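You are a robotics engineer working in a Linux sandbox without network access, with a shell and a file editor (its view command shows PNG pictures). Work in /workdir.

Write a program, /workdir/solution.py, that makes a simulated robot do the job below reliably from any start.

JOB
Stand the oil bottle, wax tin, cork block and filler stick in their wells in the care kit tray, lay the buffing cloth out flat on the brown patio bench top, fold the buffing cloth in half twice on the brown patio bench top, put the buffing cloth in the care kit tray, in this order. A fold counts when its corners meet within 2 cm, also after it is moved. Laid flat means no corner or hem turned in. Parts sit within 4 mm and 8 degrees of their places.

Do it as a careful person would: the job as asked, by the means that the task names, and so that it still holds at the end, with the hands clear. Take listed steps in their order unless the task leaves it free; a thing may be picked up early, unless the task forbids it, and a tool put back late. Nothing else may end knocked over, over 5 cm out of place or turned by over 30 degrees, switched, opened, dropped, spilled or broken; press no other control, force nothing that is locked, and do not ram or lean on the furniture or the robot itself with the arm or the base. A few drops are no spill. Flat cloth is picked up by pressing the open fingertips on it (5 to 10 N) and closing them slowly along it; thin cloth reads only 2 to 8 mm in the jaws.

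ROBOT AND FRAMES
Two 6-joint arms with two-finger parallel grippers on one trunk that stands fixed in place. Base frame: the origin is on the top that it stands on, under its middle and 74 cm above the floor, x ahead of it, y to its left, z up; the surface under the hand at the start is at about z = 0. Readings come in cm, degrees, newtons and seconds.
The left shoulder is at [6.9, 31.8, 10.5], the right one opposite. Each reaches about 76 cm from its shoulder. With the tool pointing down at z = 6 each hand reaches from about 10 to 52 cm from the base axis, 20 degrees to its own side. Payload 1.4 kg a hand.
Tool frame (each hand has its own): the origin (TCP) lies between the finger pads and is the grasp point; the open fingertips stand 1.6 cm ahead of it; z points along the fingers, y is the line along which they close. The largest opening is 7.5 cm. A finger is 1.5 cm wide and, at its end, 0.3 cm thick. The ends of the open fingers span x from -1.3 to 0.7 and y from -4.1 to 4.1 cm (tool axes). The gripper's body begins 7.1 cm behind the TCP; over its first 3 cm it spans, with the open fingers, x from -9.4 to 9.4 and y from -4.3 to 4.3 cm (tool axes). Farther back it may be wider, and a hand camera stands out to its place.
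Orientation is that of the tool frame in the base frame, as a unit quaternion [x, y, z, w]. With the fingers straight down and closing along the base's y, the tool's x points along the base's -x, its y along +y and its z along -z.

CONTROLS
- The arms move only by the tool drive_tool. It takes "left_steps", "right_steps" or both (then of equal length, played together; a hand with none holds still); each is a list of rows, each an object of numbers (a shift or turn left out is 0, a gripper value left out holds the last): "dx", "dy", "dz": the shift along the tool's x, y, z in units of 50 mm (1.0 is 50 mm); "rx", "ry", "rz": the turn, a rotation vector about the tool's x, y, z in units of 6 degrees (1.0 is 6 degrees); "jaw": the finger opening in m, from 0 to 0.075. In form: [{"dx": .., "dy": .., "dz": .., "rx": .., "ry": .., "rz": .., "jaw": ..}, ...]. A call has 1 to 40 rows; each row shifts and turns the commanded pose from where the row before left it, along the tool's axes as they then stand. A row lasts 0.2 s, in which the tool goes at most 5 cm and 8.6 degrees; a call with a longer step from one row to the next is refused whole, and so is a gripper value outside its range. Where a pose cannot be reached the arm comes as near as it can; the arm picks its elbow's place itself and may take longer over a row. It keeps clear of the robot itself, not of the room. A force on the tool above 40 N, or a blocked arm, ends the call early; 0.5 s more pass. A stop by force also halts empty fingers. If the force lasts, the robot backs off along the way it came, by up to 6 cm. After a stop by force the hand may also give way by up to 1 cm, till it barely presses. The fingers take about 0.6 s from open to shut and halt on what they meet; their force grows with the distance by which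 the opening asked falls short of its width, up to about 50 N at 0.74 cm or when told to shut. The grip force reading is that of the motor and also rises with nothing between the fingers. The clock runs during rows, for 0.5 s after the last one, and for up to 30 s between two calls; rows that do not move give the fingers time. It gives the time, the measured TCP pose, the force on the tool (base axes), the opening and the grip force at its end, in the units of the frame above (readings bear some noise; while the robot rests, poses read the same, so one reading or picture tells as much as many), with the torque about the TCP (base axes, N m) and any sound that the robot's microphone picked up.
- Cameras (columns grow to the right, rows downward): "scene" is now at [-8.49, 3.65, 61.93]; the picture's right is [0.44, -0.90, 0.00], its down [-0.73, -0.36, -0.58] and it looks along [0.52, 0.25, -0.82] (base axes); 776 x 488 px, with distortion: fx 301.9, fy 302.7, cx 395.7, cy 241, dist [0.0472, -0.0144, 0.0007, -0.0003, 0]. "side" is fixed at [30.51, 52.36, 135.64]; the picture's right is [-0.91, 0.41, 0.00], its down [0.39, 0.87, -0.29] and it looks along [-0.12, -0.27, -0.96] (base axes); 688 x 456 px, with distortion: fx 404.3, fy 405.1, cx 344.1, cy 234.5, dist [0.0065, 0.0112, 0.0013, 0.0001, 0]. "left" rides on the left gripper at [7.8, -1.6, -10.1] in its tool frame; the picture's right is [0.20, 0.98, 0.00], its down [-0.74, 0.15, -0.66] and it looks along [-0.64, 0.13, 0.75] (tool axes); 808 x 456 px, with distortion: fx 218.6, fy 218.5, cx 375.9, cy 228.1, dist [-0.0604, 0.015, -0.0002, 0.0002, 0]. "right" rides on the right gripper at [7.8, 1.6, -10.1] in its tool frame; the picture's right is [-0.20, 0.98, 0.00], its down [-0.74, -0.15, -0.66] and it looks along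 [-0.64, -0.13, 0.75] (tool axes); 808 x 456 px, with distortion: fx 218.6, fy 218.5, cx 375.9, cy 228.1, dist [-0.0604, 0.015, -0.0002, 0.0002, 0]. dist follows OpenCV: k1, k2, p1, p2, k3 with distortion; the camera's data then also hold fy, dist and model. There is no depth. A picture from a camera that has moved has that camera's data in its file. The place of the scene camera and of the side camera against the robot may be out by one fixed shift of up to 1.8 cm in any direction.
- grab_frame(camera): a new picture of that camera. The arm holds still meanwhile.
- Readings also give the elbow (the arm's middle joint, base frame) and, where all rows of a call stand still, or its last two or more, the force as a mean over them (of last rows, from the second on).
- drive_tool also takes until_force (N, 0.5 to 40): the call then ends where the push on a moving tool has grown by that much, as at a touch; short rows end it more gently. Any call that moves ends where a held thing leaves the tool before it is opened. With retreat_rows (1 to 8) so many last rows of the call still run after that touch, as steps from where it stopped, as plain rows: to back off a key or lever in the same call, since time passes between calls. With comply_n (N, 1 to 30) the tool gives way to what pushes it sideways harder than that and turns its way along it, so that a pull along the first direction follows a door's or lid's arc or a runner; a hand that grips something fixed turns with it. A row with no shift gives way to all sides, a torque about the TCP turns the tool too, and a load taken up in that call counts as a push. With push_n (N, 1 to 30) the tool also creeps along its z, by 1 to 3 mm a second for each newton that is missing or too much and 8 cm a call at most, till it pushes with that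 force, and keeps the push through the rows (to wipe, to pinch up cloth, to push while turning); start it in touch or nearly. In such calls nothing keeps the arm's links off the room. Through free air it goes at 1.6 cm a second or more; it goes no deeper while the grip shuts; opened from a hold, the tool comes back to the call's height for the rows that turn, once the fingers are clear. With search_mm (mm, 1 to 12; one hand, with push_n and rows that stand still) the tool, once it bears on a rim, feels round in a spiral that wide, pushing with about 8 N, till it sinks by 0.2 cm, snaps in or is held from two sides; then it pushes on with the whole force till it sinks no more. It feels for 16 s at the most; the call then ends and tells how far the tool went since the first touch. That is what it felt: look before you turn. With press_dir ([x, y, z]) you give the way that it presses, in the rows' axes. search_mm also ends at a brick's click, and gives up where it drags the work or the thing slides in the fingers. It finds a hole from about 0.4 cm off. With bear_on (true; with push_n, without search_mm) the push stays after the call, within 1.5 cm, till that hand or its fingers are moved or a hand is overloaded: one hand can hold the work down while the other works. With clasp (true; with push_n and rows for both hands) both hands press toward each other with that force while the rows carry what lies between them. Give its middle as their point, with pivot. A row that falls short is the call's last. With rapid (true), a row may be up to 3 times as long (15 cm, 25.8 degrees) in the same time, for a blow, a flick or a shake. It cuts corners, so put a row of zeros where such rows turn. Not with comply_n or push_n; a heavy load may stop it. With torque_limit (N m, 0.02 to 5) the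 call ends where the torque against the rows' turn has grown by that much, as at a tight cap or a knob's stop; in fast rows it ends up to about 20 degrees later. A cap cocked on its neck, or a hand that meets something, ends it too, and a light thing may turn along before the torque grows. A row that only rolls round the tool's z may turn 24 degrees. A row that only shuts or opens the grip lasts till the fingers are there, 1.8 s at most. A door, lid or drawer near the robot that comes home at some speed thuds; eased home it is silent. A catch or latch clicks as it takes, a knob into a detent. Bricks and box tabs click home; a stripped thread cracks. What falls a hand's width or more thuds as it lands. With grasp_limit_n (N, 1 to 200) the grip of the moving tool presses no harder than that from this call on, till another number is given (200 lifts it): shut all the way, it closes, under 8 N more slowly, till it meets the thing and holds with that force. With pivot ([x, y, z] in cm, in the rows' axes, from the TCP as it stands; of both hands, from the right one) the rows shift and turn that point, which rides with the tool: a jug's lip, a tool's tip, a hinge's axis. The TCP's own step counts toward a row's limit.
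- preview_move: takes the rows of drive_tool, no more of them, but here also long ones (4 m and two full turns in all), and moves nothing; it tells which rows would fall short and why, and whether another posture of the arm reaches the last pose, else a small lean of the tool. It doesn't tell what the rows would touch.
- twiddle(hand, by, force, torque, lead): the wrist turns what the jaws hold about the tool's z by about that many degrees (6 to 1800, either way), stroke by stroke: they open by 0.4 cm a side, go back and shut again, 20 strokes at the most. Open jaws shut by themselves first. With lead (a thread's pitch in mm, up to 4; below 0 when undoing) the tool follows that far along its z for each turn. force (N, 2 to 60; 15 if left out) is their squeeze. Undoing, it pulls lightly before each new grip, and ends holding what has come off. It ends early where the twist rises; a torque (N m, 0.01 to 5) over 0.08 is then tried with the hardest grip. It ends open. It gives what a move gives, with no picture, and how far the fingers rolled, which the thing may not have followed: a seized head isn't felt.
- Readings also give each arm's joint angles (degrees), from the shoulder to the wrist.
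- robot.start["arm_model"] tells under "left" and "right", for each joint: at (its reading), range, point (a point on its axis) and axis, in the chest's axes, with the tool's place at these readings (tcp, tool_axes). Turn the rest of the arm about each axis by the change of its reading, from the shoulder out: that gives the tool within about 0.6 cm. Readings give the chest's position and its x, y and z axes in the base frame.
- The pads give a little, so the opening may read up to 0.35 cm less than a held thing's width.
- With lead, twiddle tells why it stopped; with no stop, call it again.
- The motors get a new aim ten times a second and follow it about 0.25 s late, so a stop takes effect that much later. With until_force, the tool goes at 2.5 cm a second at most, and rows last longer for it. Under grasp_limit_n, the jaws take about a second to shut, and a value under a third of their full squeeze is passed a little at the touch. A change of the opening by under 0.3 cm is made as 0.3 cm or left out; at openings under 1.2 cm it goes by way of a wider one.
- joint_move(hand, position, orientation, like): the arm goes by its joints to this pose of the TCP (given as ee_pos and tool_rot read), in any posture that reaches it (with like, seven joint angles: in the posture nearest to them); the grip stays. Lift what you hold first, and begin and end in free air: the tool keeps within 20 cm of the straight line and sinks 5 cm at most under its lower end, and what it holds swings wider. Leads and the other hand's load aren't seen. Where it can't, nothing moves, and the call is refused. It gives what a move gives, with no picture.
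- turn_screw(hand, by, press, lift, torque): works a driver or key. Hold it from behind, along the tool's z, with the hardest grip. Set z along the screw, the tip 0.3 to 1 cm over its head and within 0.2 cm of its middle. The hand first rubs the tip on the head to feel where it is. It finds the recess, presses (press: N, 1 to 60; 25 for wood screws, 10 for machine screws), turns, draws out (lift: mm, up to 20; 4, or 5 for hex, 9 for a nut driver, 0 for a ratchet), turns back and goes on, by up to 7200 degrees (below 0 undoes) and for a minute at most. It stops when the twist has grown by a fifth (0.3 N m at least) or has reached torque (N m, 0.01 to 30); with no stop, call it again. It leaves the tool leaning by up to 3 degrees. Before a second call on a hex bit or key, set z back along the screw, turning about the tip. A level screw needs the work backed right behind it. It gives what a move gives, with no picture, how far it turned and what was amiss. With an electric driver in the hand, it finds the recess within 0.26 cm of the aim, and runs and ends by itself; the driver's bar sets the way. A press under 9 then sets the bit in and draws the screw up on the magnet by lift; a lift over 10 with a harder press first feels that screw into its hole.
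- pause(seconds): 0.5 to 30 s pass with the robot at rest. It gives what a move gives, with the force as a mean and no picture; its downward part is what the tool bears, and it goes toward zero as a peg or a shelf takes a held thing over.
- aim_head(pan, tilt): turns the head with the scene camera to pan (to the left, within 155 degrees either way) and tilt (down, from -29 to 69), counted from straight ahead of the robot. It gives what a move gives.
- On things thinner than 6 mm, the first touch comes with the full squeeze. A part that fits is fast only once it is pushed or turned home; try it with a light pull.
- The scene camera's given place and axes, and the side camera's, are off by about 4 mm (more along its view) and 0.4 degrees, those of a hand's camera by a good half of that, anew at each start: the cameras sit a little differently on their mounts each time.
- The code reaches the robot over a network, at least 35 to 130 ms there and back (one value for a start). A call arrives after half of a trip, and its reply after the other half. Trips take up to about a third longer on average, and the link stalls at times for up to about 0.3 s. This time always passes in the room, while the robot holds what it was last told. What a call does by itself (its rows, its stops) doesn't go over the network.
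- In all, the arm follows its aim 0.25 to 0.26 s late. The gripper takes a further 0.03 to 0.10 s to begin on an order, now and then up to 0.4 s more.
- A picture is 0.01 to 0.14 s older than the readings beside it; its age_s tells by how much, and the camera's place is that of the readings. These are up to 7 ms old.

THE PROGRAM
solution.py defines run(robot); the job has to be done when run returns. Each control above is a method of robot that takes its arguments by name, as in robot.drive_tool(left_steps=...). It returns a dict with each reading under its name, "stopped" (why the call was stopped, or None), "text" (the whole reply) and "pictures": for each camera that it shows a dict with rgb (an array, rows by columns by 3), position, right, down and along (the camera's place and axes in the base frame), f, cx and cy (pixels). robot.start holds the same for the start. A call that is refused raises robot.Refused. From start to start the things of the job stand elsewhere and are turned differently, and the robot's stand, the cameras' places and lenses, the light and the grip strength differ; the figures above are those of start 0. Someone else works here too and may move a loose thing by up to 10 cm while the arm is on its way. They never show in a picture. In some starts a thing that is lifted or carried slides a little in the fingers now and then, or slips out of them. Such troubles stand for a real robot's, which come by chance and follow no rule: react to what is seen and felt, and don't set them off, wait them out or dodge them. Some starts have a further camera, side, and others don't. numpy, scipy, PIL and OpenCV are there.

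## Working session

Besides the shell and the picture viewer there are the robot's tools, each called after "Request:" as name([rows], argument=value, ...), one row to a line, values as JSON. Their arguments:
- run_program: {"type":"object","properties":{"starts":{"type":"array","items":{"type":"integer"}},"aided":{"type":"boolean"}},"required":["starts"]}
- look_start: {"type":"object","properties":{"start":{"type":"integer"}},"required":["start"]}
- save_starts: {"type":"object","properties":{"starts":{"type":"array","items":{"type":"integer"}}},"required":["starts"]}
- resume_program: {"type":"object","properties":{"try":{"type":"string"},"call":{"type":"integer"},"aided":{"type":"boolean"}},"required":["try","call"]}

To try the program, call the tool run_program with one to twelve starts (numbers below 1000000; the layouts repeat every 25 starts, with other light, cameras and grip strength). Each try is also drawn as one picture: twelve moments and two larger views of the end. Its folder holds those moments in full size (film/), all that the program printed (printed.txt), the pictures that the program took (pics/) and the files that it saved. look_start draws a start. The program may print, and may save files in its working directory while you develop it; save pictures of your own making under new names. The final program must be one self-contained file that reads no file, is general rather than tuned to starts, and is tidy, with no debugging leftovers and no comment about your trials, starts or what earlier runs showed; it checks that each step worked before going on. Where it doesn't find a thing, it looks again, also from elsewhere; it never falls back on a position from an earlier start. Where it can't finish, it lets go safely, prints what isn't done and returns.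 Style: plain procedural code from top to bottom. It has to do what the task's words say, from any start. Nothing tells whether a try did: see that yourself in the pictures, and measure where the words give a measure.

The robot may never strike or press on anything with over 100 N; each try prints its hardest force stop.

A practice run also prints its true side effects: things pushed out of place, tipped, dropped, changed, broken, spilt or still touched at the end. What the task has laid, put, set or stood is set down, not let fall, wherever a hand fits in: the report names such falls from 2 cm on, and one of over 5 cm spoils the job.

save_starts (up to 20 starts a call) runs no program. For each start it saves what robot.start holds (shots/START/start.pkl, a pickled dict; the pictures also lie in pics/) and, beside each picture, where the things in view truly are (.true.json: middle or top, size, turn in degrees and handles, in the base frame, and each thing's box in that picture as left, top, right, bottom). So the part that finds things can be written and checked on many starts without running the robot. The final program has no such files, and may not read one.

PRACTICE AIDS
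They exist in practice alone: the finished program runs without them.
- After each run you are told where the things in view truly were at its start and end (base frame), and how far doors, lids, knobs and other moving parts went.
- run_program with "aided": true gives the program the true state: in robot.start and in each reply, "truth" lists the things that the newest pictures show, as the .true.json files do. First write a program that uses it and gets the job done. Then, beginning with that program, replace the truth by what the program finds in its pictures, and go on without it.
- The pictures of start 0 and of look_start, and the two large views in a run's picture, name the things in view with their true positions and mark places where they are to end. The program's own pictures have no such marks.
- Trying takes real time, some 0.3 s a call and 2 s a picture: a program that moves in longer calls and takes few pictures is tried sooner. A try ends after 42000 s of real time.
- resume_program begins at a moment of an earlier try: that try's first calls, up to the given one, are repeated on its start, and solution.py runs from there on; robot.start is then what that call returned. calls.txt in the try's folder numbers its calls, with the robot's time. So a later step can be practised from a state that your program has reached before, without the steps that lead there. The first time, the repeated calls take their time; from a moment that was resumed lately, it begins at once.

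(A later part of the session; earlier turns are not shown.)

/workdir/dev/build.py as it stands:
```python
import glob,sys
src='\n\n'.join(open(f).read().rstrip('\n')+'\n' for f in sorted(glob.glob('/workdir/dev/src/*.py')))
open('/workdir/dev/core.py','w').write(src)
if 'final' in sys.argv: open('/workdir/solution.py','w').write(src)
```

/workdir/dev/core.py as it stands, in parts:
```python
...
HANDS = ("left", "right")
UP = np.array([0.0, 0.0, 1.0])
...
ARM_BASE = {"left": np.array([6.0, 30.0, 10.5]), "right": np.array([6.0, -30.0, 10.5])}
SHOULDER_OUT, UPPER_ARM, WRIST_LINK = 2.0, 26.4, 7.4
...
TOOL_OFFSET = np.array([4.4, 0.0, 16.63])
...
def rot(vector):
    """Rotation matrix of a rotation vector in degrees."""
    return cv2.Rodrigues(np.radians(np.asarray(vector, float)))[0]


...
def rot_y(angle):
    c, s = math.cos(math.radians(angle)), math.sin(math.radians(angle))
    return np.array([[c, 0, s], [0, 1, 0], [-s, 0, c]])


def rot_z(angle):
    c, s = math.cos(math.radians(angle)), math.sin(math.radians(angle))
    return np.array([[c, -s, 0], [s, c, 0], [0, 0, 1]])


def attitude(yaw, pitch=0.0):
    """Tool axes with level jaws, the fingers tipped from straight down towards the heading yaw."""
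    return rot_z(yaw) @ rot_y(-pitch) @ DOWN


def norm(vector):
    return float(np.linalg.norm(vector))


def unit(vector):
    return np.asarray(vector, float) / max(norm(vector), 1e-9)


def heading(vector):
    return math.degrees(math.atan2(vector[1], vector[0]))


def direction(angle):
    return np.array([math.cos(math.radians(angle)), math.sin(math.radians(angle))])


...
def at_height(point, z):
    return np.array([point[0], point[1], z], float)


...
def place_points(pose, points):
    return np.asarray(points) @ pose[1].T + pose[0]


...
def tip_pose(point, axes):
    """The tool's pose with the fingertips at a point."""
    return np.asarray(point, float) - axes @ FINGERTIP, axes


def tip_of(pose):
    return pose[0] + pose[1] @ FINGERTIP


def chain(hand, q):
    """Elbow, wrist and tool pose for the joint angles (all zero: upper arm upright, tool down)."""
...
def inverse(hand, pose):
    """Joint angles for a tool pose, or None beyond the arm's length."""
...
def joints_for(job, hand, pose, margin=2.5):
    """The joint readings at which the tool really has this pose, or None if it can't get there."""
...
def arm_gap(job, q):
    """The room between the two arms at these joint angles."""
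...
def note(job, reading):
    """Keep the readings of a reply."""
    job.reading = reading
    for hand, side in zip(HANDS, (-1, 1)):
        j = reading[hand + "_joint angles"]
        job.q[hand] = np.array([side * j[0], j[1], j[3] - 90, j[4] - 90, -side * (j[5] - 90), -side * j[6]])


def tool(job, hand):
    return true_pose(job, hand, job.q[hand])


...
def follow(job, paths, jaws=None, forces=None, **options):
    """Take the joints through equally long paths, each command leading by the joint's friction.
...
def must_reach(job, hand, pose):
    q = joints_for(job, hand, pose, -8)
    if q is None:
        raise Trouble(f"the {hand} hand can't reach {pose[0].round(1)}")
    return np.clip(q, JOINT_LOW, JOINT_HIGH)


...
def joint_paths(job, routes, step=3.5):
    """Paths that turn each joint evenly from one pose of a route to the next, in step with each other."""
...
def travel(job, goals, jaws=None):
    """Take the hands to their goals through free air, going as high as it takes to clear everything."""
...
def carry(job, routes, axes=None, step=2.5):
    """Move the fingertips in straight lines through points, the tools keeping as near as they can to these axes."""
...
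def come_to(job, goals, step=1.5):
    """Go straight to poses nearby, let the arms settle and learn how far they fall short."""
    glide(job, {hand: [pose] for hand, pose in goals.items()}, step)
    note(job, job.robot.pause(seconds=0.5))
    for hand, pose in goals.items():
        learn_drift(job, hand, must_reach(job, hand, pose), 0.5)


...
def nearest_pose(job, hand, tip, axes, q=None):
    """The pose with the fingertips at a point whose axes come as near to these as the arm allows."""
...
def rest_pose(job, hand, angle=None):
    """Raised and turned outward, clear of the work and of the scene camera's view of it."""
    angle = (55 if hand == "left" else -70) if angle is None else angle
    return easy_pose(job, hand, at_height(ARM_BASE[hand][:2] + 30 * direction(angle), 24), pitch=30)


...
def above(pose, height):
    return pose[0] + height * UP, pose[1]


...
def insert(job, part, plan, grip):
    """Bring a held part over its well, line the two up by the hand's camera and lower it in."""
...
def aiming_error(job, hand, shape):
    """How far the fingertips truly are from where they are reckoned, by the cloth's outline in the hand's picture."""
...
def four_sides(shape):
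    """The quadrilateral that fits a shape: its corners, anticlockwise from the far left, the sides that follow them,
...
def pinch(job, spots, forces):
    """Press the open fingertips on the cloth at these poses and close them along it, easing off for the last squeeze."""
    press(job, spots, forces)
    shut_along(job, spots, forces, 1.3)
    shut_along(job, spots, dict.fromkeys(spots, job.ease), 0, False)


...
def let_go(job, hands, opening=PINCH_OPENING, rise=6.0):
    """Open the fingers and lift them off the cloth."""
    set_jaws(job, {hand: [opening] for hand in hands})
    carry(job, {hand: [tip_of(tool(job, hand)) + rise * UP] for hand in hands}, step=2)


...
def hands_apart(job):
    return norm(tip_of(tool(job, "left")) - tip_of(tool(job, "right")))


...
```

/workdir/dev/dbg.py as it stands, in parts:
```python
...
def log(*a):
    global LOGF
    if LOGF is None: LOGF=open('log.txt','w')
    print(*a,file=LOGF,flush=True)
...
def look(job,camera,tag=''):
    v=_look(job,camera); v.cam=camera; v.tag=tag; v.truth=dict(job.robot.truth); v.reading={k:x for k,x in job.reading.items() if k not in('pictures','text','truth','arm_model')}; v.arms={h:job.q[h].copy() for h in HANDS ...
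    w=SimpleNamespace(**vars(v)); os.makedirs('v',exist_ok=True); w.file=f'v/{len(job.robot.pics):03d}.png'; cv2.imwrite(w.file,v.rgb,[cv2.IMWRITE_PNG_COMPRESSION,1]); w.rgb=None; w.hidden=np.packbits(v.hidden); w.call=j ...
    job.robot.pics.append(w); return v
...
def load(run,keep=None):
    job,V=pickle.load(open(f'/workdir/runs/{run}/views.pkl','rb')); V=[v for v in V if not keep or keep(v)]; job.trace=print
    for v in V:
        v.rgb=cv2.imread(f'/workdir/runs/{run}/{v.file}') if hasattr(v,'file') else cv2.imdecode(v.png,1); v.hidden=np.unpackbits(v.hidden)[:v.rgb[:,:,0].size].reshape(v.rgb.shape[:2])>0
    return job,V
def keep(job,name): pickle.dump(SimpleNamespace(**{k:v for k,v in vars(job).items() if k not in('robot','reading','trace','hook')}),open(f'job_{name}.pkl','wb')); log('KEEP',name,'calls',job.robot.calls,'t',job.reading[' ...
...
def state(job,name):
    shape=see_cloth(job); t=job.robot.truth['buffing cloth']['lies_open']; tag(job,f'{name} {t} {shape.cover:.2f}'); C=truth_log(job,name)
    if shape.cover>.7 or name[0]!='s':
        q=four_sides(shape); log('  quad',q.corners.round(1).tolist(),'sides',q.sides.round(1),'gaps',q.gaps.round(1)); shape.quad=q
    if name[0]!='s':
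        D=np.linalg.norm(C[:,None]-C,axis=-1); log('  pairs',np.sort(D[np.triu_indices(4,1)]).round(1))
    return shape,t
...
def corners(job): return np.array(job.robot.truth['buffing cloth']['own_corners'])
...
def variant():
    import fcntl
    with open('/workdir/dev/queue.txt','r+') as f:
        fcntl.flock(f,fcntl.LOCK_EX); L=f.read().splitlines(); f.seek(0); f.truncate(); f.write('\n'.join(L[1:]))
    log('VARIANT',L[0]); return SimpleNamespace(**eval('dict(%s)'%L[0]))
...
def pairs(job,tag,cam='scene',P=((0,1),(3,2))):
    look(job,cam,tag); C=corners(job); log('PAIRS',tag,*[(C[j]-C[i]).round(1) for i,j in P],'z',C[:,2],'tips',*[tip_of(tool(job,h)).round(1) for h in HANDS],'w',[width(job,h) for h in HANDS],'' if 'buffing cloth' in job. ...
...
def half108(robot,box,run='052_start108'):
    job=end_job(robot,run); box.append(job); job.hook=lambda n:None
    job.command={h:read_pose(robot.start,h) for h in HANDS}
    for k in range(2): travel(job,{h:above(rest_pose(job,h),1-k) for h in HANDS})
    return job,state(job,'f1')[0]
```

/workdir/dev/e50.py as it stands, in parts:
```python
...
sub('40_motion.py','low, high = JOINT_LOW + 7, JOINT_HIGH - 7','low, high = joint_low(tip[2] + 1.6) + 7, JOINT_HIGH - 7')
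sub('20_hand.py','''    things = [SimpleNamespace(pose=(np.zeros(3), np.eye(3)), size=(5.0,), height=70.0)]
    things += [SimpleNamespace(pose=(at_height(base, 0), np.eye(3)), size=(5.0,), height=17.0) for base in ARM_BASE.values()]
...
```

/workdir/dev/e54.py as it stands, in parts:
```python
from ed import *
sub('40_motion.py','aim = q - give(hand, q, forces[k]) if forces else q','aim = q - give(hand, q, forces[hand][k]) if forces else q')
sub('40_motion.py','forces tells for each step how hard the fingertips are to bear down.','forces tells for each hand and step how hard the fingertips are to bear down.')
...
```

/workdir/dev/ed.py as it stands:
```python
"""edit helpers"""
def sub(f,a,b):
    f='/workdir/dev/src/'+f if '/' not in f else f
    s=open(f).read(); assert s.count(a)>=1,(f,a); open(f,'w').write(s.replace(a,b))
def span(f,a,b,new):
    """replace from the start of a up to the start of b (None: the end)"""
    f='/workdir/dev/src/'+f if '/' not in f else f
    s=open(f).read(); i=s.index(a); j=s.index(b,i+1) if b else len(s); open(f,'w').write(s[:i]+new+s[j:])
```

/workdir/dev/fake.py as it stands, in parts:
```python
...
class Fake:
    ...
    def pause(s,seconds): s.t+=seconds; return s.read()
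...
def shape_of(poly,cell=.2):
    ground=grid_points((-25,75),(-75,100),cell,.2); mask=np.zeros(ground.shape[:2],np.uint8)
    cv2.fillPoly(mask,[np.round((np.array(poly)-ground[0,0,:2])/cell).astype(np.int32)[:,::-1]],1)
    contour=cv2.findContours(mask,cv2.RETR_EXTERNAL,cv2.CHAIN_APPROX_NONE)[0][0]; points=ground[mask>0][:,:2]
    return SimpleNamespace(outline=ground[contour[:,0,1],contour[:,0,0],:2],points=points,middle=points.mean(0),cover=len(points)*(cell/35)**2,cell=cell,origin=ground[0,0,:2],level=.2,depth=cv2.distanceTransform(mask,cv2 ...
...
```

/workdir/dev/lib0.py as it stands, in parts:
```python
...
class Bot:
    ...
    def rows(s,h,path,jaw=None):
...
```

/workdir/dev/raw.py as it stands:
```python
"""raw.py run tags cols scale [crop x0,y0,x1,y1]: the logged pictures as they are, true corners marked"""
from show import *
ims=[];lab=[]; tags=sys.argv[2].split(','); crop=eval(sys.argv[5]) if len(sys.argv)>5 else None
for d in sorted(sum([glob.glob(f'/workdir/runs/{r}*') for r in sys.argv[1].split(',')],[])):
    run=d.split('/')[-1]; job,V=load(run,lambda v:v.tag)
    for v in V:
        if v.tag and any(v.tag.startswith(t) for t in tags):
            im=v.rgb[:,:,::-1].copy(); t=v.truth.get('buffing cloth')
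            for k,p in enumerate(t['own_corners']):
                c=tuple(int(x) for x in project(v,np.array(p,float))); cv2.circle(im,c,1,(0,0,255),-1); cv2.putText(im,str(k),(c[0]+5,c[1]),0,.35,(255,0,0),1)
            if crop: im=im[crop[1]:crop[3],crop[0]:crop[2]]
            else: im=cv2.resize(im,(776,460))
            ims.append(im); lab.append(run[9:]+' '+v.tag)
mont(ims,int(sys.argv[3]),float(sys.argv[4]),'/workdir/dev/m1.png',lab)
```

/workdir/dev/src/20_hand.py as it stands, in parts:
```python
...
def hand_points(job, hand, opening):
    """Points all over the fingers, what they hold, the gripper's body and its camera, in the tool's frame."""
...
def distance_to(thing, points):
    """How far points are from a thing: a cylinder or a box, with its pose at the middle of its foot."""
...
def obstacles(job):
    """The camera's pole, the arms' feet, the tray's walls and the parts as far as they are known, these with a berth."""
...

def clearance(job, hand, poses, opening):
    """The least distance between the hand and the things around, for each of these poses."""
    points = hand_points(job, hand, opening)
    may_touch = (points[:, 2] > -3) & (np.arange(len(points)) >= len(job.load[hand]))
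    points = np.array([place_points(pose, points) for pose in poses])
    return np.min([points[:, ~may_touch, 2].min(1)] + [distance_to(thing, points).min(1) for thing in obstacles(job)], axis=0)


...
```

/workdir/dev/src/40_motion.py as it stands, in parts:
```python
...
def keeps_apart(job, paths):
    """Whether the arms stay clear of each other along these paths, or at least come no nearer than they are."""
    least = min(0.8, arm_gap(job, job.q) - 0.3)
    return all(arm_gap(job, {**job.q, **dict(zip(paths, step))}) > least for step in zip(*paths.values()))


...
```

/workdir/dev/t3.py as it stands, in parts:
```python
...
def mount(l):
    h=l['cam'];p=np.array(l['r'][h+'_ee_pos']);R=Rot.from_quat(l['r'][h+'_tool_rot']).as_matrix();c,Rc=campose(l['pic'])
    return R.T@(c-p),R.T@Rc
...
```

View /workdir/runs/079_start108/film.png

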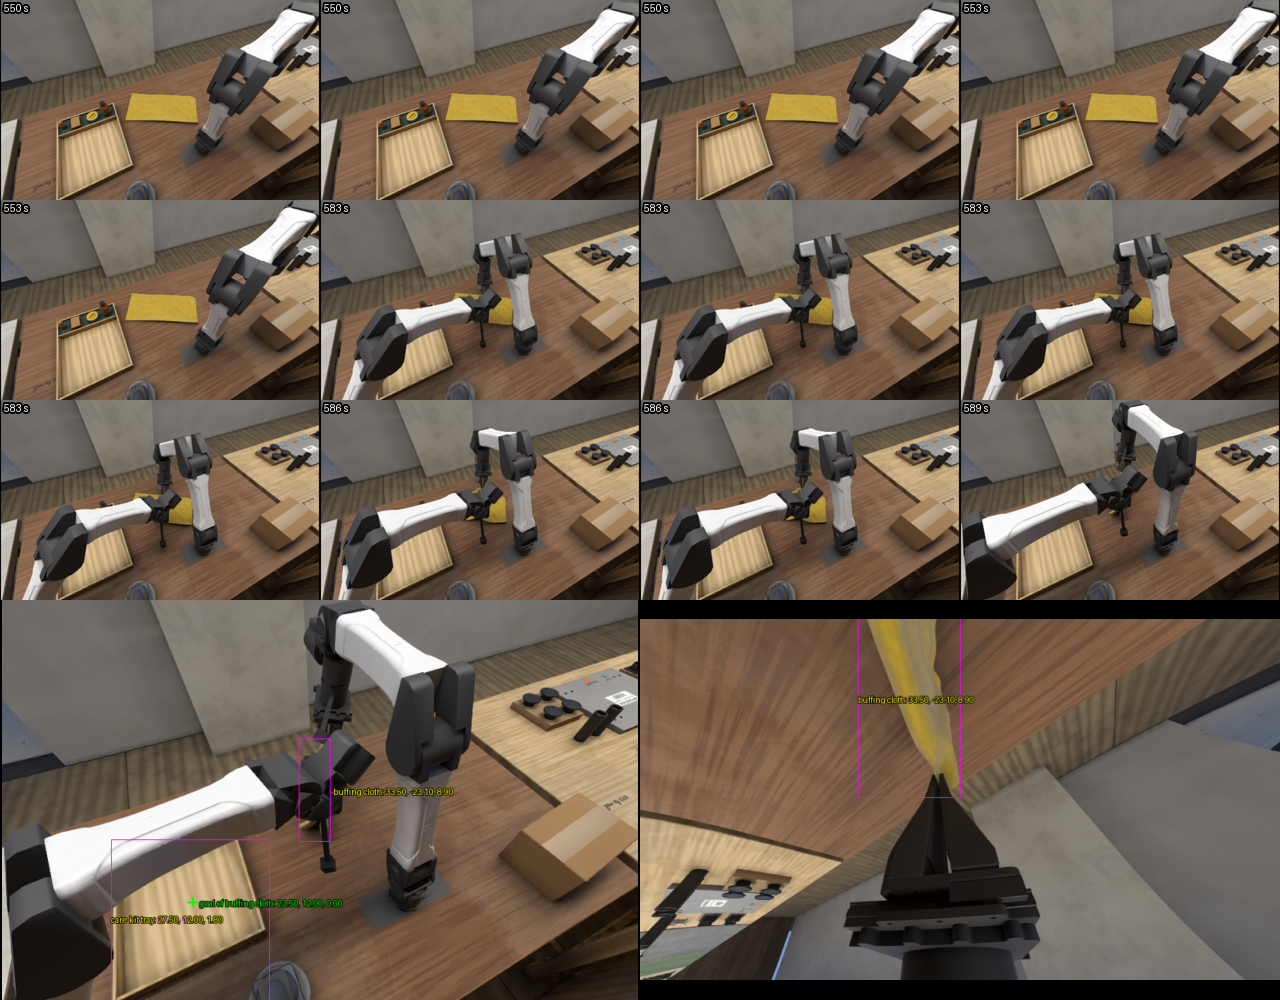

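```bash
cd /workdir; cat > dev/x_fold2.py <<'E'
import sys; sys.path.insert(0,'/workdir/dev')
from dbg import *
def grab(job,shape,spots,forces,opening=4.4):
    for h,p in spots.items(): travel(job,{h:above(p,4)},{h:opening})
    note(job,job.robot.pause(seconds=.5))
    spots={h:(p[0]-aiming_error(job,h,shape),p[1]) for h,p in spots.items()}
    come_to(job,{h:above(p,1.6) for h,p in spots.items()}); log('gap',round(arm_gap(job,job.q),1)); pinch(job,spots,forces); job.hook('shut')
def fold2(job,shape,V):
    fl,nl,nr,fr=shape.quad.corners; C,O=(nl+nr)/2,(fl+fr)/2; out=unit(O-C); yaw=heading(out)
    P={'left':C+V.ci*out,'right':O-V.oi*out}
    grab(job,shape,{h:tip_pose(at_height(P[h],0),attitude(yaw,t)) for h,t in zip(HANDS,(38,-10))},dict(zip(HANDS,V.force)))
    apart=hands_apart(job)+V.st; th=V.th; way=V.way*direction(th+90); E=np.array(V.end)
    ends={'left':E,'right':E+apart*direction(th)}
    sh=unit(E-way-P['left'])
    carry(job,{h:[at_height(P[h]+2.5*sh,7)] for h in HANDS},{h:attitude(yaw,t) for h,t in zip(HANDS,(40,-5))},2); job.hook('tent')
    log('  tent',[round(norm(c-tip_of(tool(job,'right'))),1) for c in corners(job)])
    routes={h:[at_height(P[h]*.6+.4*(e-way),15),at_height(P[h]*.3+.7*(e-way),V.H),at_height(e-way,V.H)] for h,e in ends.items()}
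    carry(job,routes,{h:attitude(th,t) for h,t in zip(HANDS,(48,5))},2); note(job,job.robot.pause(seconds=1)); job.hook('hang'); log('  apart',hands_apart(job))
    carry(job,{h:[at_height(e-s*way,z) for s,z in V.path] for h,e in ends.items()},{h:attitude(th,t) for h,t in zip(HANDS,(36,-5))}); job.hook('laid')
    let_go(job,HANDS)
@guarded
def run(robot,box):
    V=variant(); job,shape=half108(robot,box,'053_start108'); job.ease=V.ease
    job.hook=lambda n:(pairs(job,n,P=((0,1),(0,2),(0,3))),look(job,'right','r'+n),look(job,'left','l'+n),log('   gap',round(arm_gap(job,job.q),1)))
    fold2(job,shape,V); shape,t=state(job,'f2'); job.hook('f2'); keep(job,'quarter')
E
cp dev/x_fold2.py solution.py
echo "force=(8,20),ease=6,ci=1.2,oi=2.0,st=0.5,th=-60,way=-21,end=(29,-18.5),H=19,path=((0.92,16.3),(0.58,14),(0.29,10.5),(0,5.5))" > dev/queue.txt
```

```text
(no output)
```

Request:
resume_program(try="053_start108", call=272, aided=true)

```text
start 108: the program ran to its end; ended at 591 s after 27 calls; force stops 0; side effects: ck cloth is still touched; picture: runs/082_start108/film.png
truly, at the start (base frame, cm): worktop oil bottle middle [42.6, 29.3, 5.2], turned 31.0 degrees; wax tin middle [42.1, -13.8, 1.9], turned 126.0 degrees; cork block middle [50.9, 5.6, 1.9], turned 99.0 degrees; filler stick middle [49.2, 17.9, 3.4], turned 178.0 degrees; buffing cloth middle [1.6, 58.6, 2.2], its own corners [[14.3, 62.4, 0.4], [2.4, 64.9, 0.1], [-9.1, 63.7, 0.1], [-3.6, 49.6, 0.1]], 21% lying open; brown patio bench top top [22.0, -20.0, 0.0], turned -90.0 degrees; care kit tray top [23.6, 12.0, 0.6], turned -90.0 degrees; care kit tray middle [27.5, 12.0, 1.8], turned 90.0 degrees
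truly, at the end (base frame, cm): worktop oil bottle middle [39.5, 3.4, 5.8], turned -77.0 degrees; wax tin middle [39.6, 9.8, 2.5], turned 128.0 degrees; cork block middle [39.6, 17.0, 2.5], turned -90.0 degrees; filler stick middle [39.7, 21.9, 4.0], turned -169.0 degrees; buffing cloth middle [34.2, -22.3, 1.6], its own corners [[31.1, -39.7, 0.2], [35.6, -38.1, 0.1], [48.7, -13.1, 0.8], [48.3, -13.8, 0.1]], 43% lying open; brown patio bench top top [22.0, -20.0, 0.0], turned -90.0 degrees; care kit tray top [23.5, 12.0, 0.6], turned -90.0 degrees; care kit tray middle [27.5, 12.0, 1.8], turned 90.0 degrees
```

```bash
cd /workdir; cat runs/082*/log.txt | cut -c1-330
```

```text
VARIANT force=(8,20),ease=6,ci=1.2,oi=2.0,st=0.5,th=-60,way=-21,end=(29,-18.5),H=19,path=((0.92,16.3),(0.58,14),(0.29,10.5),(0,5.5))
CLOTH f1  [[30.5, -42.5, 0.1], [31.9, -42.6, 0.1], [48.7, -11.7, 1.0], [48.4, -12.4, 0.1]] 0.51 t 552.6 calls 3
  quad [[49.599998474121094, -11.300000190734863], [34.0, -3.5], [17.899999618530273, -35.099998474121094], [32.70000076293945, -43.0]] sides [17.5 35.5 16.8 35.9] gaps [0.2 0.1 0.4 1.2]
  pairs [ 1.2  1.4 34.4 35.  35.2 35.8]
aim right [ 0.91  0.39 -0.22] [ 0.18 -0.25 -1.15] 52 0.5
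gap 3.9
  press {'left': 8, 'right': 20} (array([-0.2, -0.1,  0.1]), [-1.0, 0.3, 12.9]) (array([ 0.2, -0.4, -0.1]), [-1.5, 1.0, 22.0])
STOPPED drive_tool stopped in row 2 (right hand): the held thing left the tool; the comma
  press {'left': 8, 'right': 20} (array([-0.3, -0.2,  0.2]), [-1.4, -0.5, 10.8]) (array([ 0.1, -0.4, -0.2]), [-0.8, -0.9, 23.1])
STOPPED drive_tool stopped in row 2 (right hand): the held thing left the tool; the comma
  press {'left': 8, 'right': 20} (array([-0.2, -0.1,  0.1]), [-0.3, -3.0, 11.9]) (array([ 0.1, -0.4, -0.2]), [1.0, -0.3, 24.0])
STOPPED drive_tool stopped in row 3 (right hand): the held thing left the tool; the comma
  press {'left': 8, 'right': 20} (array([-0.1, -0.2,  0.1]), [0.2, -2.1, 12.6]) (array([ 0.1, -0.4, -0.2]), [-2.3, -0.6, 24.2])
  press {'left': 6, 'right': 6} (array([-0.1, -0.2,  0.3]), [0.1, -1.8, 11.5]) (array([ 0. , -0.3, -0. ]), [1.8, -1.4, 13.0])
  pinch left [ 27.  -19.9] yaw -27 tilt 38 off [-0.1 -0.3  0.3] w 0.2
  pinch right [ 38.5 -26.6] yaw -27 tilt 10 off [ 0.  -0.2  0. ] w 0.38
PAIRS shut [ 1.2  0.1 -0.1] [16.7 27.8  0.8] [16.5 27.3 -0.1] z [0.2 0.1 1.  0.1] tips [ 26.9 -20.2   0.3] [ 38.5 -26.8   0. ] w [0.2, 0.38] 
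   gap 3.9
PAIRS tent [ 4.5  1.5 -0.1] [17.6 26.6  0.6] [17.2 25.9 -0.1] z [0.2 0.1 0.8 0.1] tips [ 29.3 -18.4   5.8] [ 41.2 -25.1   6.1] w [0.2, 0.23] 
   gap 3.3
  tent [18.7, 15.5, 15.1, 14.6]
FAILED Traceback (most recent call last):
  File "/workdir/dev/dbg.py", line 95, in run
    try: f(Spy(robot),box)
         ~^^^^^^^^^^^^^^^^
  File "solution.py", line 25, in run
    fold2(job,shape,V); shape,t=state(job,'f2'); job.hook('f2'); keep(job,'quarter')
    ~~~~~^^^^^^^^^^^^^
  File "solution.py", line 18, in fold2
    carry(job,routes,{h:attitude(th,t) for h,t in zip(HANDS,(48,5))},2); note(job,job.robot.pause(seconds=1)); job.hook('hang'); log('  apart',hands_apart(job))
    ~~~~~^^^^^^^^^^^^^^^^^^^^^^^^^^^^^^^^^^^^^^^^^^^^^^^^^^^^^^^^^^^^^^
  File "/workdir/dev/core.py", line 747, in carry
    follow(job, joint_paths(job, poses, step))
    ~~~~~~^^^^^^^^^^^^^^^^^^^^^^^^^^^^^^^^^^^^
  File "/workdir/dev/core.py", line 640, in follow
    raise Trouble("the arms would meet")
core.Trouble: the arms would meet
```

```bash
cd /workdir; python3 - <<'E'
import cv2,glob
ims=[cv2.imread(f) for f in sorted(glob.glob('runs/082_start108/v/*.png'))]
print(len(ims),[i.shape for i in ims])
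E
python3 dev/raw.py 082 r,l 2 0.9; grep -h "held thing" runs/082*/printed.txt runs/082*/calls.txt | head -3; ls start0/pics; python3 - <<'E'
import cv2
a=cv2.imread('/workdir/start0/pics/000_side.png'); cv2.imwrite('/workdir/dev/m2.png',cv2.resize(a,None,fx=2,fy=2,interpolation=cv2.INTER_CUBIC))
E
```

```text
9 [(488, 776, 3), (456, 808, 3), (456, 808, 3), (488, 776, 3), (456, 808, 3), (456, 808, 3), (488, 776, 3), (456, 808, 3), (456, 808, 3)]
000_left.json
000_left.png
000_right.json
000_right.png
000_scene.json
000_scene.png
000_side.json
000_side.png
```

View /workdir/dev/m1.png

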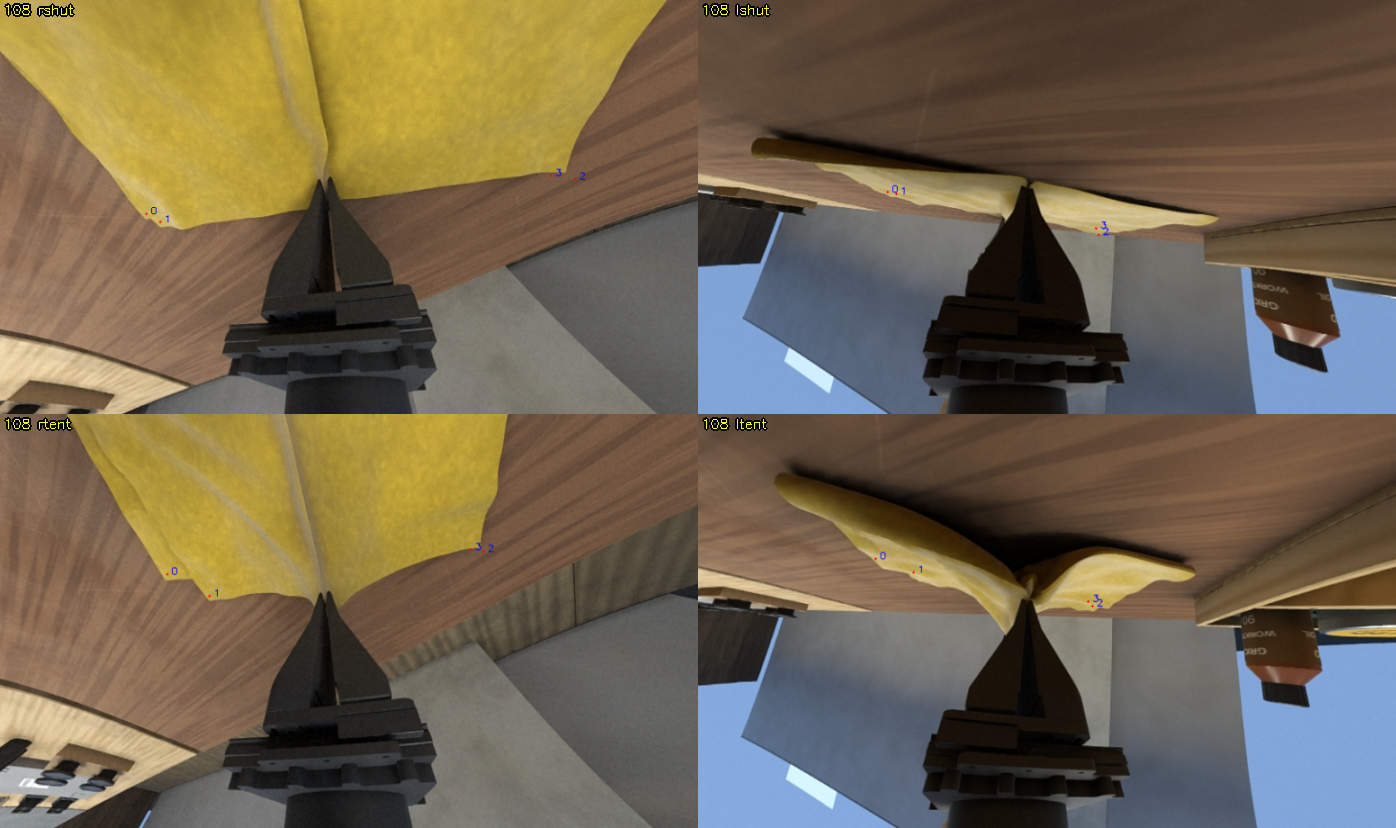

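```bash
cd /workdir; python3 - <<'E'
import cv2,numpy as np
a=cv2.imread('/workdir/runs/079_start108/film/11_589s.png'); print(a.shape)
b=cv2.imread('/workdir/start0/pics/000_scene.png')
c=cv2.imread('/workdir/runs/082_start108/v/006.png')
h,w=a.shape[:2]
A=cv2.resize(a[int(.1*h):int(.75*h),int(.3*w):int(.75*w)],(800,720),interpolation=cv2.INTER_CUBIC)
C=cv2.resize(c[50:370,230:590],(800,720),interpolation=cv2.INTER_CUBIC)
cv2.imwrite('/workdir/dev/m2.png',np.clip(np.hstack([A,C])*1.5,0,255).astype(np.uint8))
E
```

```text
(400, 640, 3)
```

View /workdir/dev/m2.png

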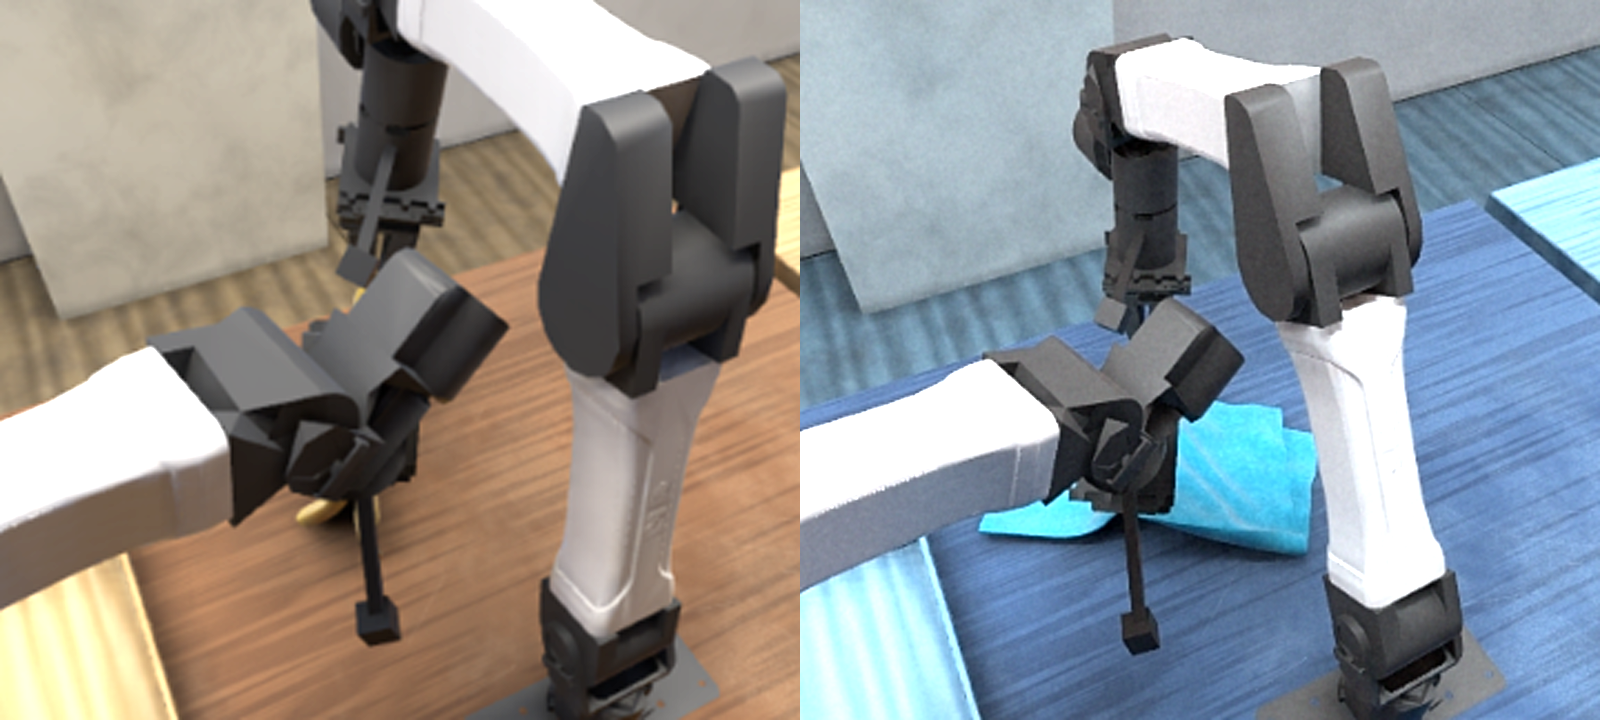

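```bash
cd /workdir; cat > dev/t64.py <<'E'
import sys,re; sys.path.insert(0,'/workdir/dev')
from dbg import *
from scipy.optimize import minimize
job=pickle.load(open('/workdir/runs/053_start108/views.pkl','rb'))[0]
good,bad=pickle.load(open('/workdir/dev/t62.pkl','rb'))
def Q(j,side): return np.array([side * j[0], j[1], j[3] - 90, j[4] - 90, -side * (j[5] - 90), -side * j[6]],float)
bad=[b[:2] for b in bad]
for ql,qs,t,info in pickle.load(open('/workdir/runs/077_start108/prev.pkl','rb')):
    m=re.search(r'row (\d+): the arm would meet the other',t)
    if 'short' in t and not m: continue
    k=int(m.group(1))-6 if m else len(qs)
    if k<1: continue
    good+=[(ql,q) for q in qs[max(0,k-4):k]]
    if m: bad.append((ql,qs[k]))
ex=[(Q([75,40,0,67,43,117,38],-1),Q([-1,29,0,78,79,85,28],1)),(Q([79,32,0,63,43,128,35],-1),Q([2,12,0,76,81,89,30],1))]
def frames(h,q):
    e,w,p=chain(h,q); sh=ARM_BASE[h]+rot_z(q[0])[:,0]*2; A=rot_z(q[0])@rot_y(q[1]+q[2]+q[3]); j5=place_points(p,(-4.4,0,-16.63))
    return sh,e,w,j5,A[:,0],A[:,2],p[1][:,2],p[1][:,0]
def F(L): return [np.array([frames(h,x[i]) for x in L]) for i,h in enumerate(HANDS)]
gg=np.array([arm_gap(job,{'left':a,'right':b}) for a,b in good]); good=[g for g,x in zip(good,gg) if x<7]
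FG,FB,FE=F(good),F(bad),F(ex); print(len(good),len(bad))
def cloud(f,p):
    sh,e,w,j5,ax,az,tz,tx=f.transpose(1,0,2)
    pts=[sh+(e-sh)*s for s in np.linspace(0,1,7)]+[e+(w-e)*s for s in np.linspace(1/6,1,6)]+[j5+ax*p[0]+az*p[1],j5,j5+tz*4.5,j5+tz*8.5,j5+tz*12.5+tx*2.4,j5+tz*16.6+tx*4.4]
    return np.stack(pts,1),np.r_[[p[2]]*7,[p[3]]*6,p[4],p[5],p[5],p[6],p[7],p[8]]
def gap(Fs,p):
    (a,ra),(b,rb)=cloud(Fs[0],p),cloud(Fs[1],p); return (np.linalg.norm(a[:,:,None]-b[:,None],axis=-1)-ra[:,None]-rb).min((1,2))
p0=np.array([5,0,4,4,4,3.5,4.5,3,1.5])
def loss(p):
    g,b,e=gap(FG,p),gap(FB,p),gap(FE,p); return (np.maximum(0,.3-g)**2).sum()*.5+(np.maximum(0,b+.3)**2).sum()+5*((e-.4)**2).sum()+.3*((p-p0)**2).sum()
p=minimize(loss,p0,method='Powell',options=dict(maxfev=500)).x; print(p)
for p in (p,):
    print('good',np.percentile(gap(FG,p),[0,.5,2,10]),'bad',np.percentile(gap(FB,p),[0,10,50,90,98,100]),gap(FE,p))
E
time python3 dev/t64.py
```

```text
8551 411
[ 5.64 -0.94  5.02  4.47  3.63  4.16  3.48  3.7   3.1 ]
good [-1.96 -0.97 -0.29  0.98] bad [-2.69 -1.59 -0.47  0.57  1.34  8.95] [0.78 1.77]
real	1m8.877s
user	0m59.958s
sys	0m6.155s
```

```bash
cd /workdir; python3 - <<'E'
import sys; sys.path.insert(0,'dev')
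from ed import *
span('20_hand.py','def clearance',None,'''def wrist_motor(q, pose):
    """The middle of the motor that stands out from the wrist."""
    return place_points(pose, -TOOL_OFFSET) + rot_z(q[0]) @ rot_y(sum(q[1:4])) @ (5.6, 0, -0.9)


def clearance(job, hand, poses, opening):
    """The least distance between the hand and the things around, for each of these poses."""
    points = hand_points(job, hand, opening)
    may_touch = (points[:, 2] > -3) & (np.arange(len(points)) >= len(job.load[hand]))
    points = np.array([place_points(pose, points) for pose in poses])
    joints = [inverse(hand, pose) for pose in poses]
    motors = np.array([pose[0] + 30 * UP if q is None else wrist_motor(q, pose) for q, pose in zip(joints, poses)])
    return np.min([points[:, ~may_touch, 2].min(1)] + [np.minimum(distance_to(thing, points).min(1), distance_to(thing, motors) - 3.4)
                                                       for thing in obstacles(job)], axis=0)


def arm_gap(job, q):
    """The room between the two arms at these joint angles, each taken as a string of balls."""
    radii, clouds = np.r_[[5.0] * 7, [4.5] * 6, 3.7, 4.2, 4.2, 4.0, 3.7, 2.6, 2.2], []
    for hand in HANDS:
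        elbow, wrist, pose = chain(hand, q[hand])
        gripper = [(-4.4, 0, -16.6), (-4.4, 0, -12.1), (-4.4, 0, -8.1), (-2, 0, -4.1), (0, 0, 0), job.mount[hand][0]]
        clouds.append(np.r_[np.linspace(ARM_BASE[hand] + SHOULDER_OUT * rot_z(q[hand][0])[:, 0], elbow, 7),
                            np.linspace(elbow, wrist, 7)[1:], [wrist_motor(q[hand], pose)], place_points(pose, gripper)])
    return (np.linalg.norm(clouds[0][:, None] - clouds[1], axis=-1) - radii[:, None] - radii).min()
''')
sub('40_motion.py','least = min(0.8,','least = min(1.2,')
E
python3 dev/build.py
cat > dev/t65.py <<'E'
import sys; sys.path.insert(0,'/workdir/dev')
from dbg import *
job=pickle.load(open('/workdir/runs/053_start108/views.pkl','rb'))[0]
def best(L,th,z,apart=13,level=False):
    res=[]
    R=np.array(L)+apart*direction(th)
    for lp in (10,20,30,38,46,54):
      if z<6 and lp>39: continue
      pl=tip_pose(at_height(L,z),attitude(th,lp)); ql=joints_for(job,'left',pl,5)
      if ql is None: continue
      for ry,rp in [(th,p) for p in (-30,-20,-10,0,10,20)]+[(th+180,p) for p in (-10,0,10,20,30)]:
        pr=tip_pose(at_height(R,z),attitude(ry,rp)); qr=joints_for(job,'right',pr,5)
        if qr is None: continue
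        res.append((round(float(arm_gap(job,{'left':ql,'right':qr})),1),lp,int(ry),rp))
    return max(res) if res else None
for th in (-30,-45,-60,-75,-90):
  for z in (0,19):
    print('th',th,'z',z)
    for y in (-8,-12,-16,-20):
        print('  y',y,*[f'{x}:{best((x,y),th,z)}' for x in (24,28,32,36,40,44,48)])
E
python3 dev/t65.py | sed 's/None/-/g; s/, /,/g'
```

```text
th -30 z 0
  y -8 24:(9.5,38,-30,-30) 28:(7.4,38,-30,-20) 32:(7.2,38,-30,-20) 36:(4.8,38,-30,-10) 40:(2.5,38,-30,0) 44:(0.7,38,-30,10) 48:-
  y -12 24:(6.8,38,-30,-30) 28:(6.6,38,-30,-20) 32:(6.3,38,-30,-20) 36:(4.8,38,-30,-10) 40:(2.6,38,-30,0) 44:(0.8,38,-30,10) 48:(-0.9,38,-30,20)
  y -16 24:(3.9,38,-30,-10) 28:(4.6,38,-30,-10) 32:(4.9,38,-30,-10) 36:(4.3,38,-30,-10) 40:(2.6,38,-30,0) 44:(0.9,38,-30,10) 48:(-0.9,38,-30,20)
  y -20 24:(1.8,30,-30,0) 28:(3.0,38,-30,0) 32:(3.0,38,-30,0) 36:(2.8,38,-30,0) 40:(2.2,38,-30,0) 44:(0.8,38,-30,10) 48:-
th -30 z 19
  y -8 24:- 28:- 32:- 36:- 40:- 44:- 48:-
  y -12 24:(0.8,54,-30,20) 28:(0.7,54,-30,20) 32:- 36:- 40:- 44:- 48:-
  y -16 24:(0.8,54,-30,20) 28:(0.7,54,-30,20) 32:(0.6,54,-30,20) 36:- 40:- 44:- 48:-
  y -20 24:(0.8,54,-30,20) 28:(0.7,54,-30,20) 32:(0.6,54,-30,20) 36:- 40:- 44:- 48:-
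th -45 z 0
  y -8 24:(9.7,38,-45,-30) 28:(9.6,38,-45,-30) 32:(9.5,38,-45,-30) 36:(7.0,38,-45,-20) 40:(4.6,38,-45,-10) 44:(2.3,38,-45,0) 48:(0.8,38,135,-10)
  y -12 24:(9.7,38,-45,-30) 28:(9.6,38,-45,-30) 32:(9.5,38,-45,-30) 36:(7.0,38,-45,-20) 40:(4.6,38,-45,-10) 44:(2.3,38,-45,0) 48:(-1.0,38,-45,20)
  y -16 24:(7.4,38,-45,-30) 28:(8.1,38,-45,-30) 32:(7.2,38,-45,-20) 36:(7.0,38,-45,-20) 40:(4.6,38,-45,-10) 44:(2.3,38,-45,0) 48:(0.5,38,-45,10)
  y -20 24:(4.4,38,-45,-30) 28:(5.5,38,-45,-20) 32:(6.2,38,-45,-20) 36:(4.7,38,-45,-10) 40:(4.5,38,-45,-10) 44:(2.3,38,-45,0) 48:-
th -45 z 19
  y -8 24:- 28:- 32:- 36:- 40:- 44:- 48:-
  y -12 24:- 28:- 32:- 36:- 40:- 44:- 48:-
  y -16 24:- 28:- 32:- 36:- 40:- 44:- 48:-
  y -20 24:(0.5,54,-45,20) 28:(0.5,54,-45,20) 32:(0.4,54,-45,20) 36:- 40:- 44:- 48:-
th -60 z 0
  y -8 24:(9.5,38,-60,-30) 28:(9.4,38,-60,-30) 32:(9.4,38,-60,-30) 36:(9.3,38,-60,-30) 40:(9.2,38,-60,-30) 44:(6.8,38,120,20) 48:(4.8,38,120,10)
  y -12 24:(9.6,38,-60,-30) 28:(9.5,38,-60,-30) 32:(9.4,38,-60,-30) 36:(9.3,38,-60,-30) 40:(9.1,38,-60,-30) 44:(5.0,38,120,10) 48:(4.9,38,120,10)
  y -16 24:(9.6,38,-60,-30) 28:(9.5,38,-60,-30) 32:(9.4,38,-60,-30) 36:(9.3,38,-60,-30) 40:(6.8,38,-60,-20) 44:(4.3,38,-60,-10) 48:(3.0,38,120,0)
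  y -20 24:(7.7,38,-60,-30) 28:(9.3,38,-60,-30) 32:(9.3,38,-60,-30) 36:(9.2,38,-60,-30) 40:(6.7,38,-60,-20) 44:(4.2,38,-60,-10) 48:-
th -60 z 19
  y -8 24:- 28:- 32:- 36:- 40:- 44:- 48:-
  y -12 24:- 28:- 32:- 36:- 40:- 44:- 48:-
  y -16 24:- 28:- 32:- 36:- 40:- 44:- 48:-
  y -20 24:- 28:- 32:- 36:- 40:- 44:- 48:-
th -75 z 0
  y -8 24:(9.2,38,-75,-30) 28:(9.2,38,-75,-30) 32:(9.1,38,-75,-30) 36:(9.1,38,-75,-30) 40:(9.0,38,-75,-30) 44:(8.9,38,-75,-30) 48:(8.8,38,-75,-30)
  y -12 24:(9.3,38,-75,-30) 28:(9.3,38,-75,-30) 32:(9.2,38,-75,-30) 36:(9.1,38,-75,-30) 40:(9.0,38,-75,-30) 44:(8.9,38,-75,-30) 48:(8.8,38,-75,-30)
  y -16 24:(9.4,38,-75,-30) 28:(9.3,38,-75,-30) 32:(9.2,38,-75,-30) 36:(9.1,38,-75,-30) 40:(9.0,38,-75,-30) 44:(8.9,38,-75,-30) 48:(8.2,38,105,30)
  y -20 24:(9.4,38,-75,-30) 28:(9.3,38,-75,-30) 32:(9.2,38,-75,-30) 36:(9.1,38,-75,-30) 40:(8.9,38,-75,-30) 44:(8.7,38,-75,-30) 48:-
th -75 z 19
  y -8 24:- 28:- 32:- 36:- 40:- 44:- 48:-
  y -12 24:- 28:- 32:- 36:- 40:- 44:- 48:-
  y -16 24:- 28:- 32:- 36:- 40:- 44:- 48:-
  y -20 24:- 28:- 32:- 36:- 40:- 44:- 48:-
th -90 z 0
  y -8 24:(5.7,38,90,20) 28:(8.9,38,-90,-30) 32:(8.8,38,-90,-30) 36:(8.8,38,-90,-30) 40:(8.8,38,-90,-30) 44:(8.7,38,-90,-30) 48:(8.7,38,-90,-30)
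  y -12 24:(4.0,38,90,10) 28:(9.0,38,-90,-30) 32:(8.9,38,-90,-30) 36:(8.9,38,-90,-30) 40:(8.8,38,-90,-30) 44:(8.7,38,-90,-30) 48:(8.6,38,-90,-30)
  y -16 24:(9.2,38,-90,-30) 28:(9.1,38,-90,-30) 32:(9.0,38,-90,-30) 36:(8.9,38,-90,-30) 40:(8.8,38,-90,-30) 44:(8.7,38,-90,-30) 48:-
  y -20 24:(9.2,38,-90,-30) 28:(9.1,38,-90,-30) 32:(9.0,38,-90,-30) 36:(8.9,38,-90,-30) 40:(8.8,38,-90,-30) 44:- 48:-
th -90 z 19
  y -8 24:- 28:- 32:- 36:- 40:- 44:- 48:-
  y -12 24:- 28:- 32:- 36:- 40:- 44:- 48:-
  y -16 24:- 28:- 32:- 36:- 40:- 44:- 48:-
  y -20 24:- 28:- 32:- 36:- 40:- 44:- 48:-
```

```bash
cd /workdir; cat > dev/x_fold2.py <<'E'
import sys; sys.path.insert(0,'/workdir/dev')
from dbg import *
def fold2(job,shape,V):
    fl,nl,nr,fr=shape.quad.corners; C,O=(nl+nr)/2,(fl+fr)/2; out=unit(O-C); yaw=heading(out)
    P={'left':C+V.ci*out,'right':O-V.oi*out}; T=dict(zip(HANDS,V.tilt))
    spots={h:tip_pose(at_height(P[h],0),attitude(yaw,T[h])) for h in HANDS}
    travel(job,{h:above(p,4) for h,p in spots.items()},dict.fromkeys(spots,4.4)); note(job,job.robot.pause(seconds=.5))
    spots={h:(p[0]-core.aiming_error(job,h,shape),p[1]) for h,p in spots.items()}
    for h,f in zip(HANDS,V.force):
        job.ease=max(4,f*V.ease); come_to(job,{h:above(spots[h],1.6)}); pinch(job,{h:spots[h]},{h:f})
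        if h=='left' and V.pre: come_to(job,{h:above(spots[h],V.pre)}); job.hook('pre')
    job.hook('shut')
    apart=norm((tip_of(tool(job,'left'))-tip_of(tool(job,'right')))[:2])+V.st; th=V.th; way=V.way*direction(th+90); E=np.array(V.end); L0=tip_of(tool(job,'left'))[:2]
    def place(L,t,z,lean): 
        return {h:nearest_pose(job,h,at_height(L+s*apart*direction(t),z),rot(-lean*at_height(direction(t+180),0))@attitude(t,T[h]),job.q[h]) for h,s in zip(HANDS,(0,1))}
    def go(stops,step=2.5):
        ps=[place(*s) for s in stops]; follow(job,joint_paths(job,{h:[p[h] for p in ps] for h in HANDS},step))
    S=E-way
    go([(L0+.1*(S-L0),yaw,3,0),(L0+.2*(S-L0),yaw,7,0)],2); job.hook('tent')
    if hasattr(job.robot,'truth'): log('  tent',[round(norm(c-tip_of(tool(job,'right'))),1) for c in corners(job)])
    go([(L0+s*(S-L0),yaw+a*(th-yaw),z,-V.lean*a) for s,a,z in ((.3,.2,11),(.45,.5,15),(.6,.8,V.H-1),(.8,1,V.H),(1,1,V.H))],2)
    note(job,job.robot.pause(seconds=1)); job.hook('hang'); log('  apart',hands_apart(job))
    go([(E-s*way,th,z,-V.lean) for s,z in V.path]); job.hook('laid')
    let_go(job,HANDS)
@guarded
def run(robot,box):
    V=variant(); job,shape=half108(robot,box,'053_start108')
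    job.hook=lambda n:(pairs(job,n,P=((0,1),(0,2),(0,3))),look(job,'right','r'+n),look(job,'left','l'+n),log('   gap',round(arm_gap(job,job.q),1)))
    fold2(job,shape,V); shape,t=state(job,'f2'); job.hook('f2'); keep(job,'quarter')
E
cat > dev/t66.py <<'E'
import sys; sys.path.insert(0,'/workdir/dev')
from fake import *
import x_fold2
x_fold2.log=print
job=pickle.load(open('/workdir/runs/053_start108/views.pkl','rb'))[0]; job.trace=print; job.hook=lambda n:print(n,len(job.robot.rows))
for h in HANDS: job.q[h]=must_reach(job,h,rest_pose(job,h))
Fake(job)
shape=shape_of([[49.6,-11.3],[34,-3.5],[17.9,-35.1],[32.7,-43]]); shape.quad=four_sides(shape)
V=SimpleNamespace(**eval('dict(%s)'%sys.argv[1]))
try: x_fold2.fold2(job,shape,V)
except Trouble as e: print('T',e)
for r in job.robot.rows[-5:]: print(r[::2].round(1)); print()
E
python3 dev/t66.py "force=(8,26),ease=.35,pre=0,tilt=(38,-10),lean=20,ci=1.2,oi=2.0,st=0.5,th=-85,way=-21,end=(28,-11),H=19,path=((0.92,16.3),(0.58,14),(0.29,10.5),(0,5.5))" | grep -v press
```

```text
T the arms would meet
[[ 24.3  55.   22.5  16.5 -58.9  22.6  47.3  15.7  15.4  30.   30. ]
 [ 27.7  54.   22.2  16.5 -58.9  22.6  48.2  16.6  15.4  29.9  30. ]
 [ 31.7  52.3  21.7  16.5 -58.9  22.6  49.1  17.8  15.4  29.8  30. ]
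 [ 35.6  49.8  21.2  16.5 -58.9  22.6  49.7  19.   15.4  29.9  30. ]
 [ 39.2  46.7  20.6  16.5 -58.9  22.6  50.   20.2  15.4  30.   30. ]
 [ 42.5  43.   19.9  16.5 -58.9  22.6  50.   20.   15.4  30.2  30. ]
 [ 45.4  38.7  19.2  16.5 -58.9  22.6  49.7  17.1  15.4  30.5  30. ]
 [ 47.7  33.8  18.5  16.5 -58.9  22.6  49.1  14.8  15.4  30.8  30. ]
 [ 49.3  28.5  17.6  16.5 -58.9  22.6  48.1  13.1  15.4  31.3  30. ]
 [ 50.2  22.8  16.7  16.5 -58.9  22.6  46.8  12.1  15.4  31.8  30. ]
 [ 50.2  16.9  15.8  16.5 -58.9  22.6  44.9  10.3  15.4  32.4  30. ]
 [ 49.4  10.8  14.8  16.5 -58.9  22.6  41.6   7.3  15.4  33.   30. ]
 [ 47.7   4.8  13.8  16.5 -58.9  22.6  36.7   4.8  15.4  33.7  30. ]
 [ 45.1  -1.1  12.7  16.5 -58.9  22.6  31.4   2.8  15.4  34.5  30. ]
 [ 41.6  -6.7  11.5  16.5 -58.9  22.6  25.7   4.6  15.4  35.3  30. ]
 [ 37.2 -11.8  10.3  16.5 -58.9  22.6  19.9   9.9  15.4  36.2  30. ]
 [ 32.  -16.4   9.1  16.5 -58.9  22.6  13.7  11.4  15.4  37.2  30. ]
 [ 27.  -19.9   7.1  16.5 -58.9  22.6   7.3   9.1  15.4  38.   30. ]
 [ 27.  -19.8   4.   16.5 -58.9  22.6   7.5   6.1  15.4  38.   30. ]]
```

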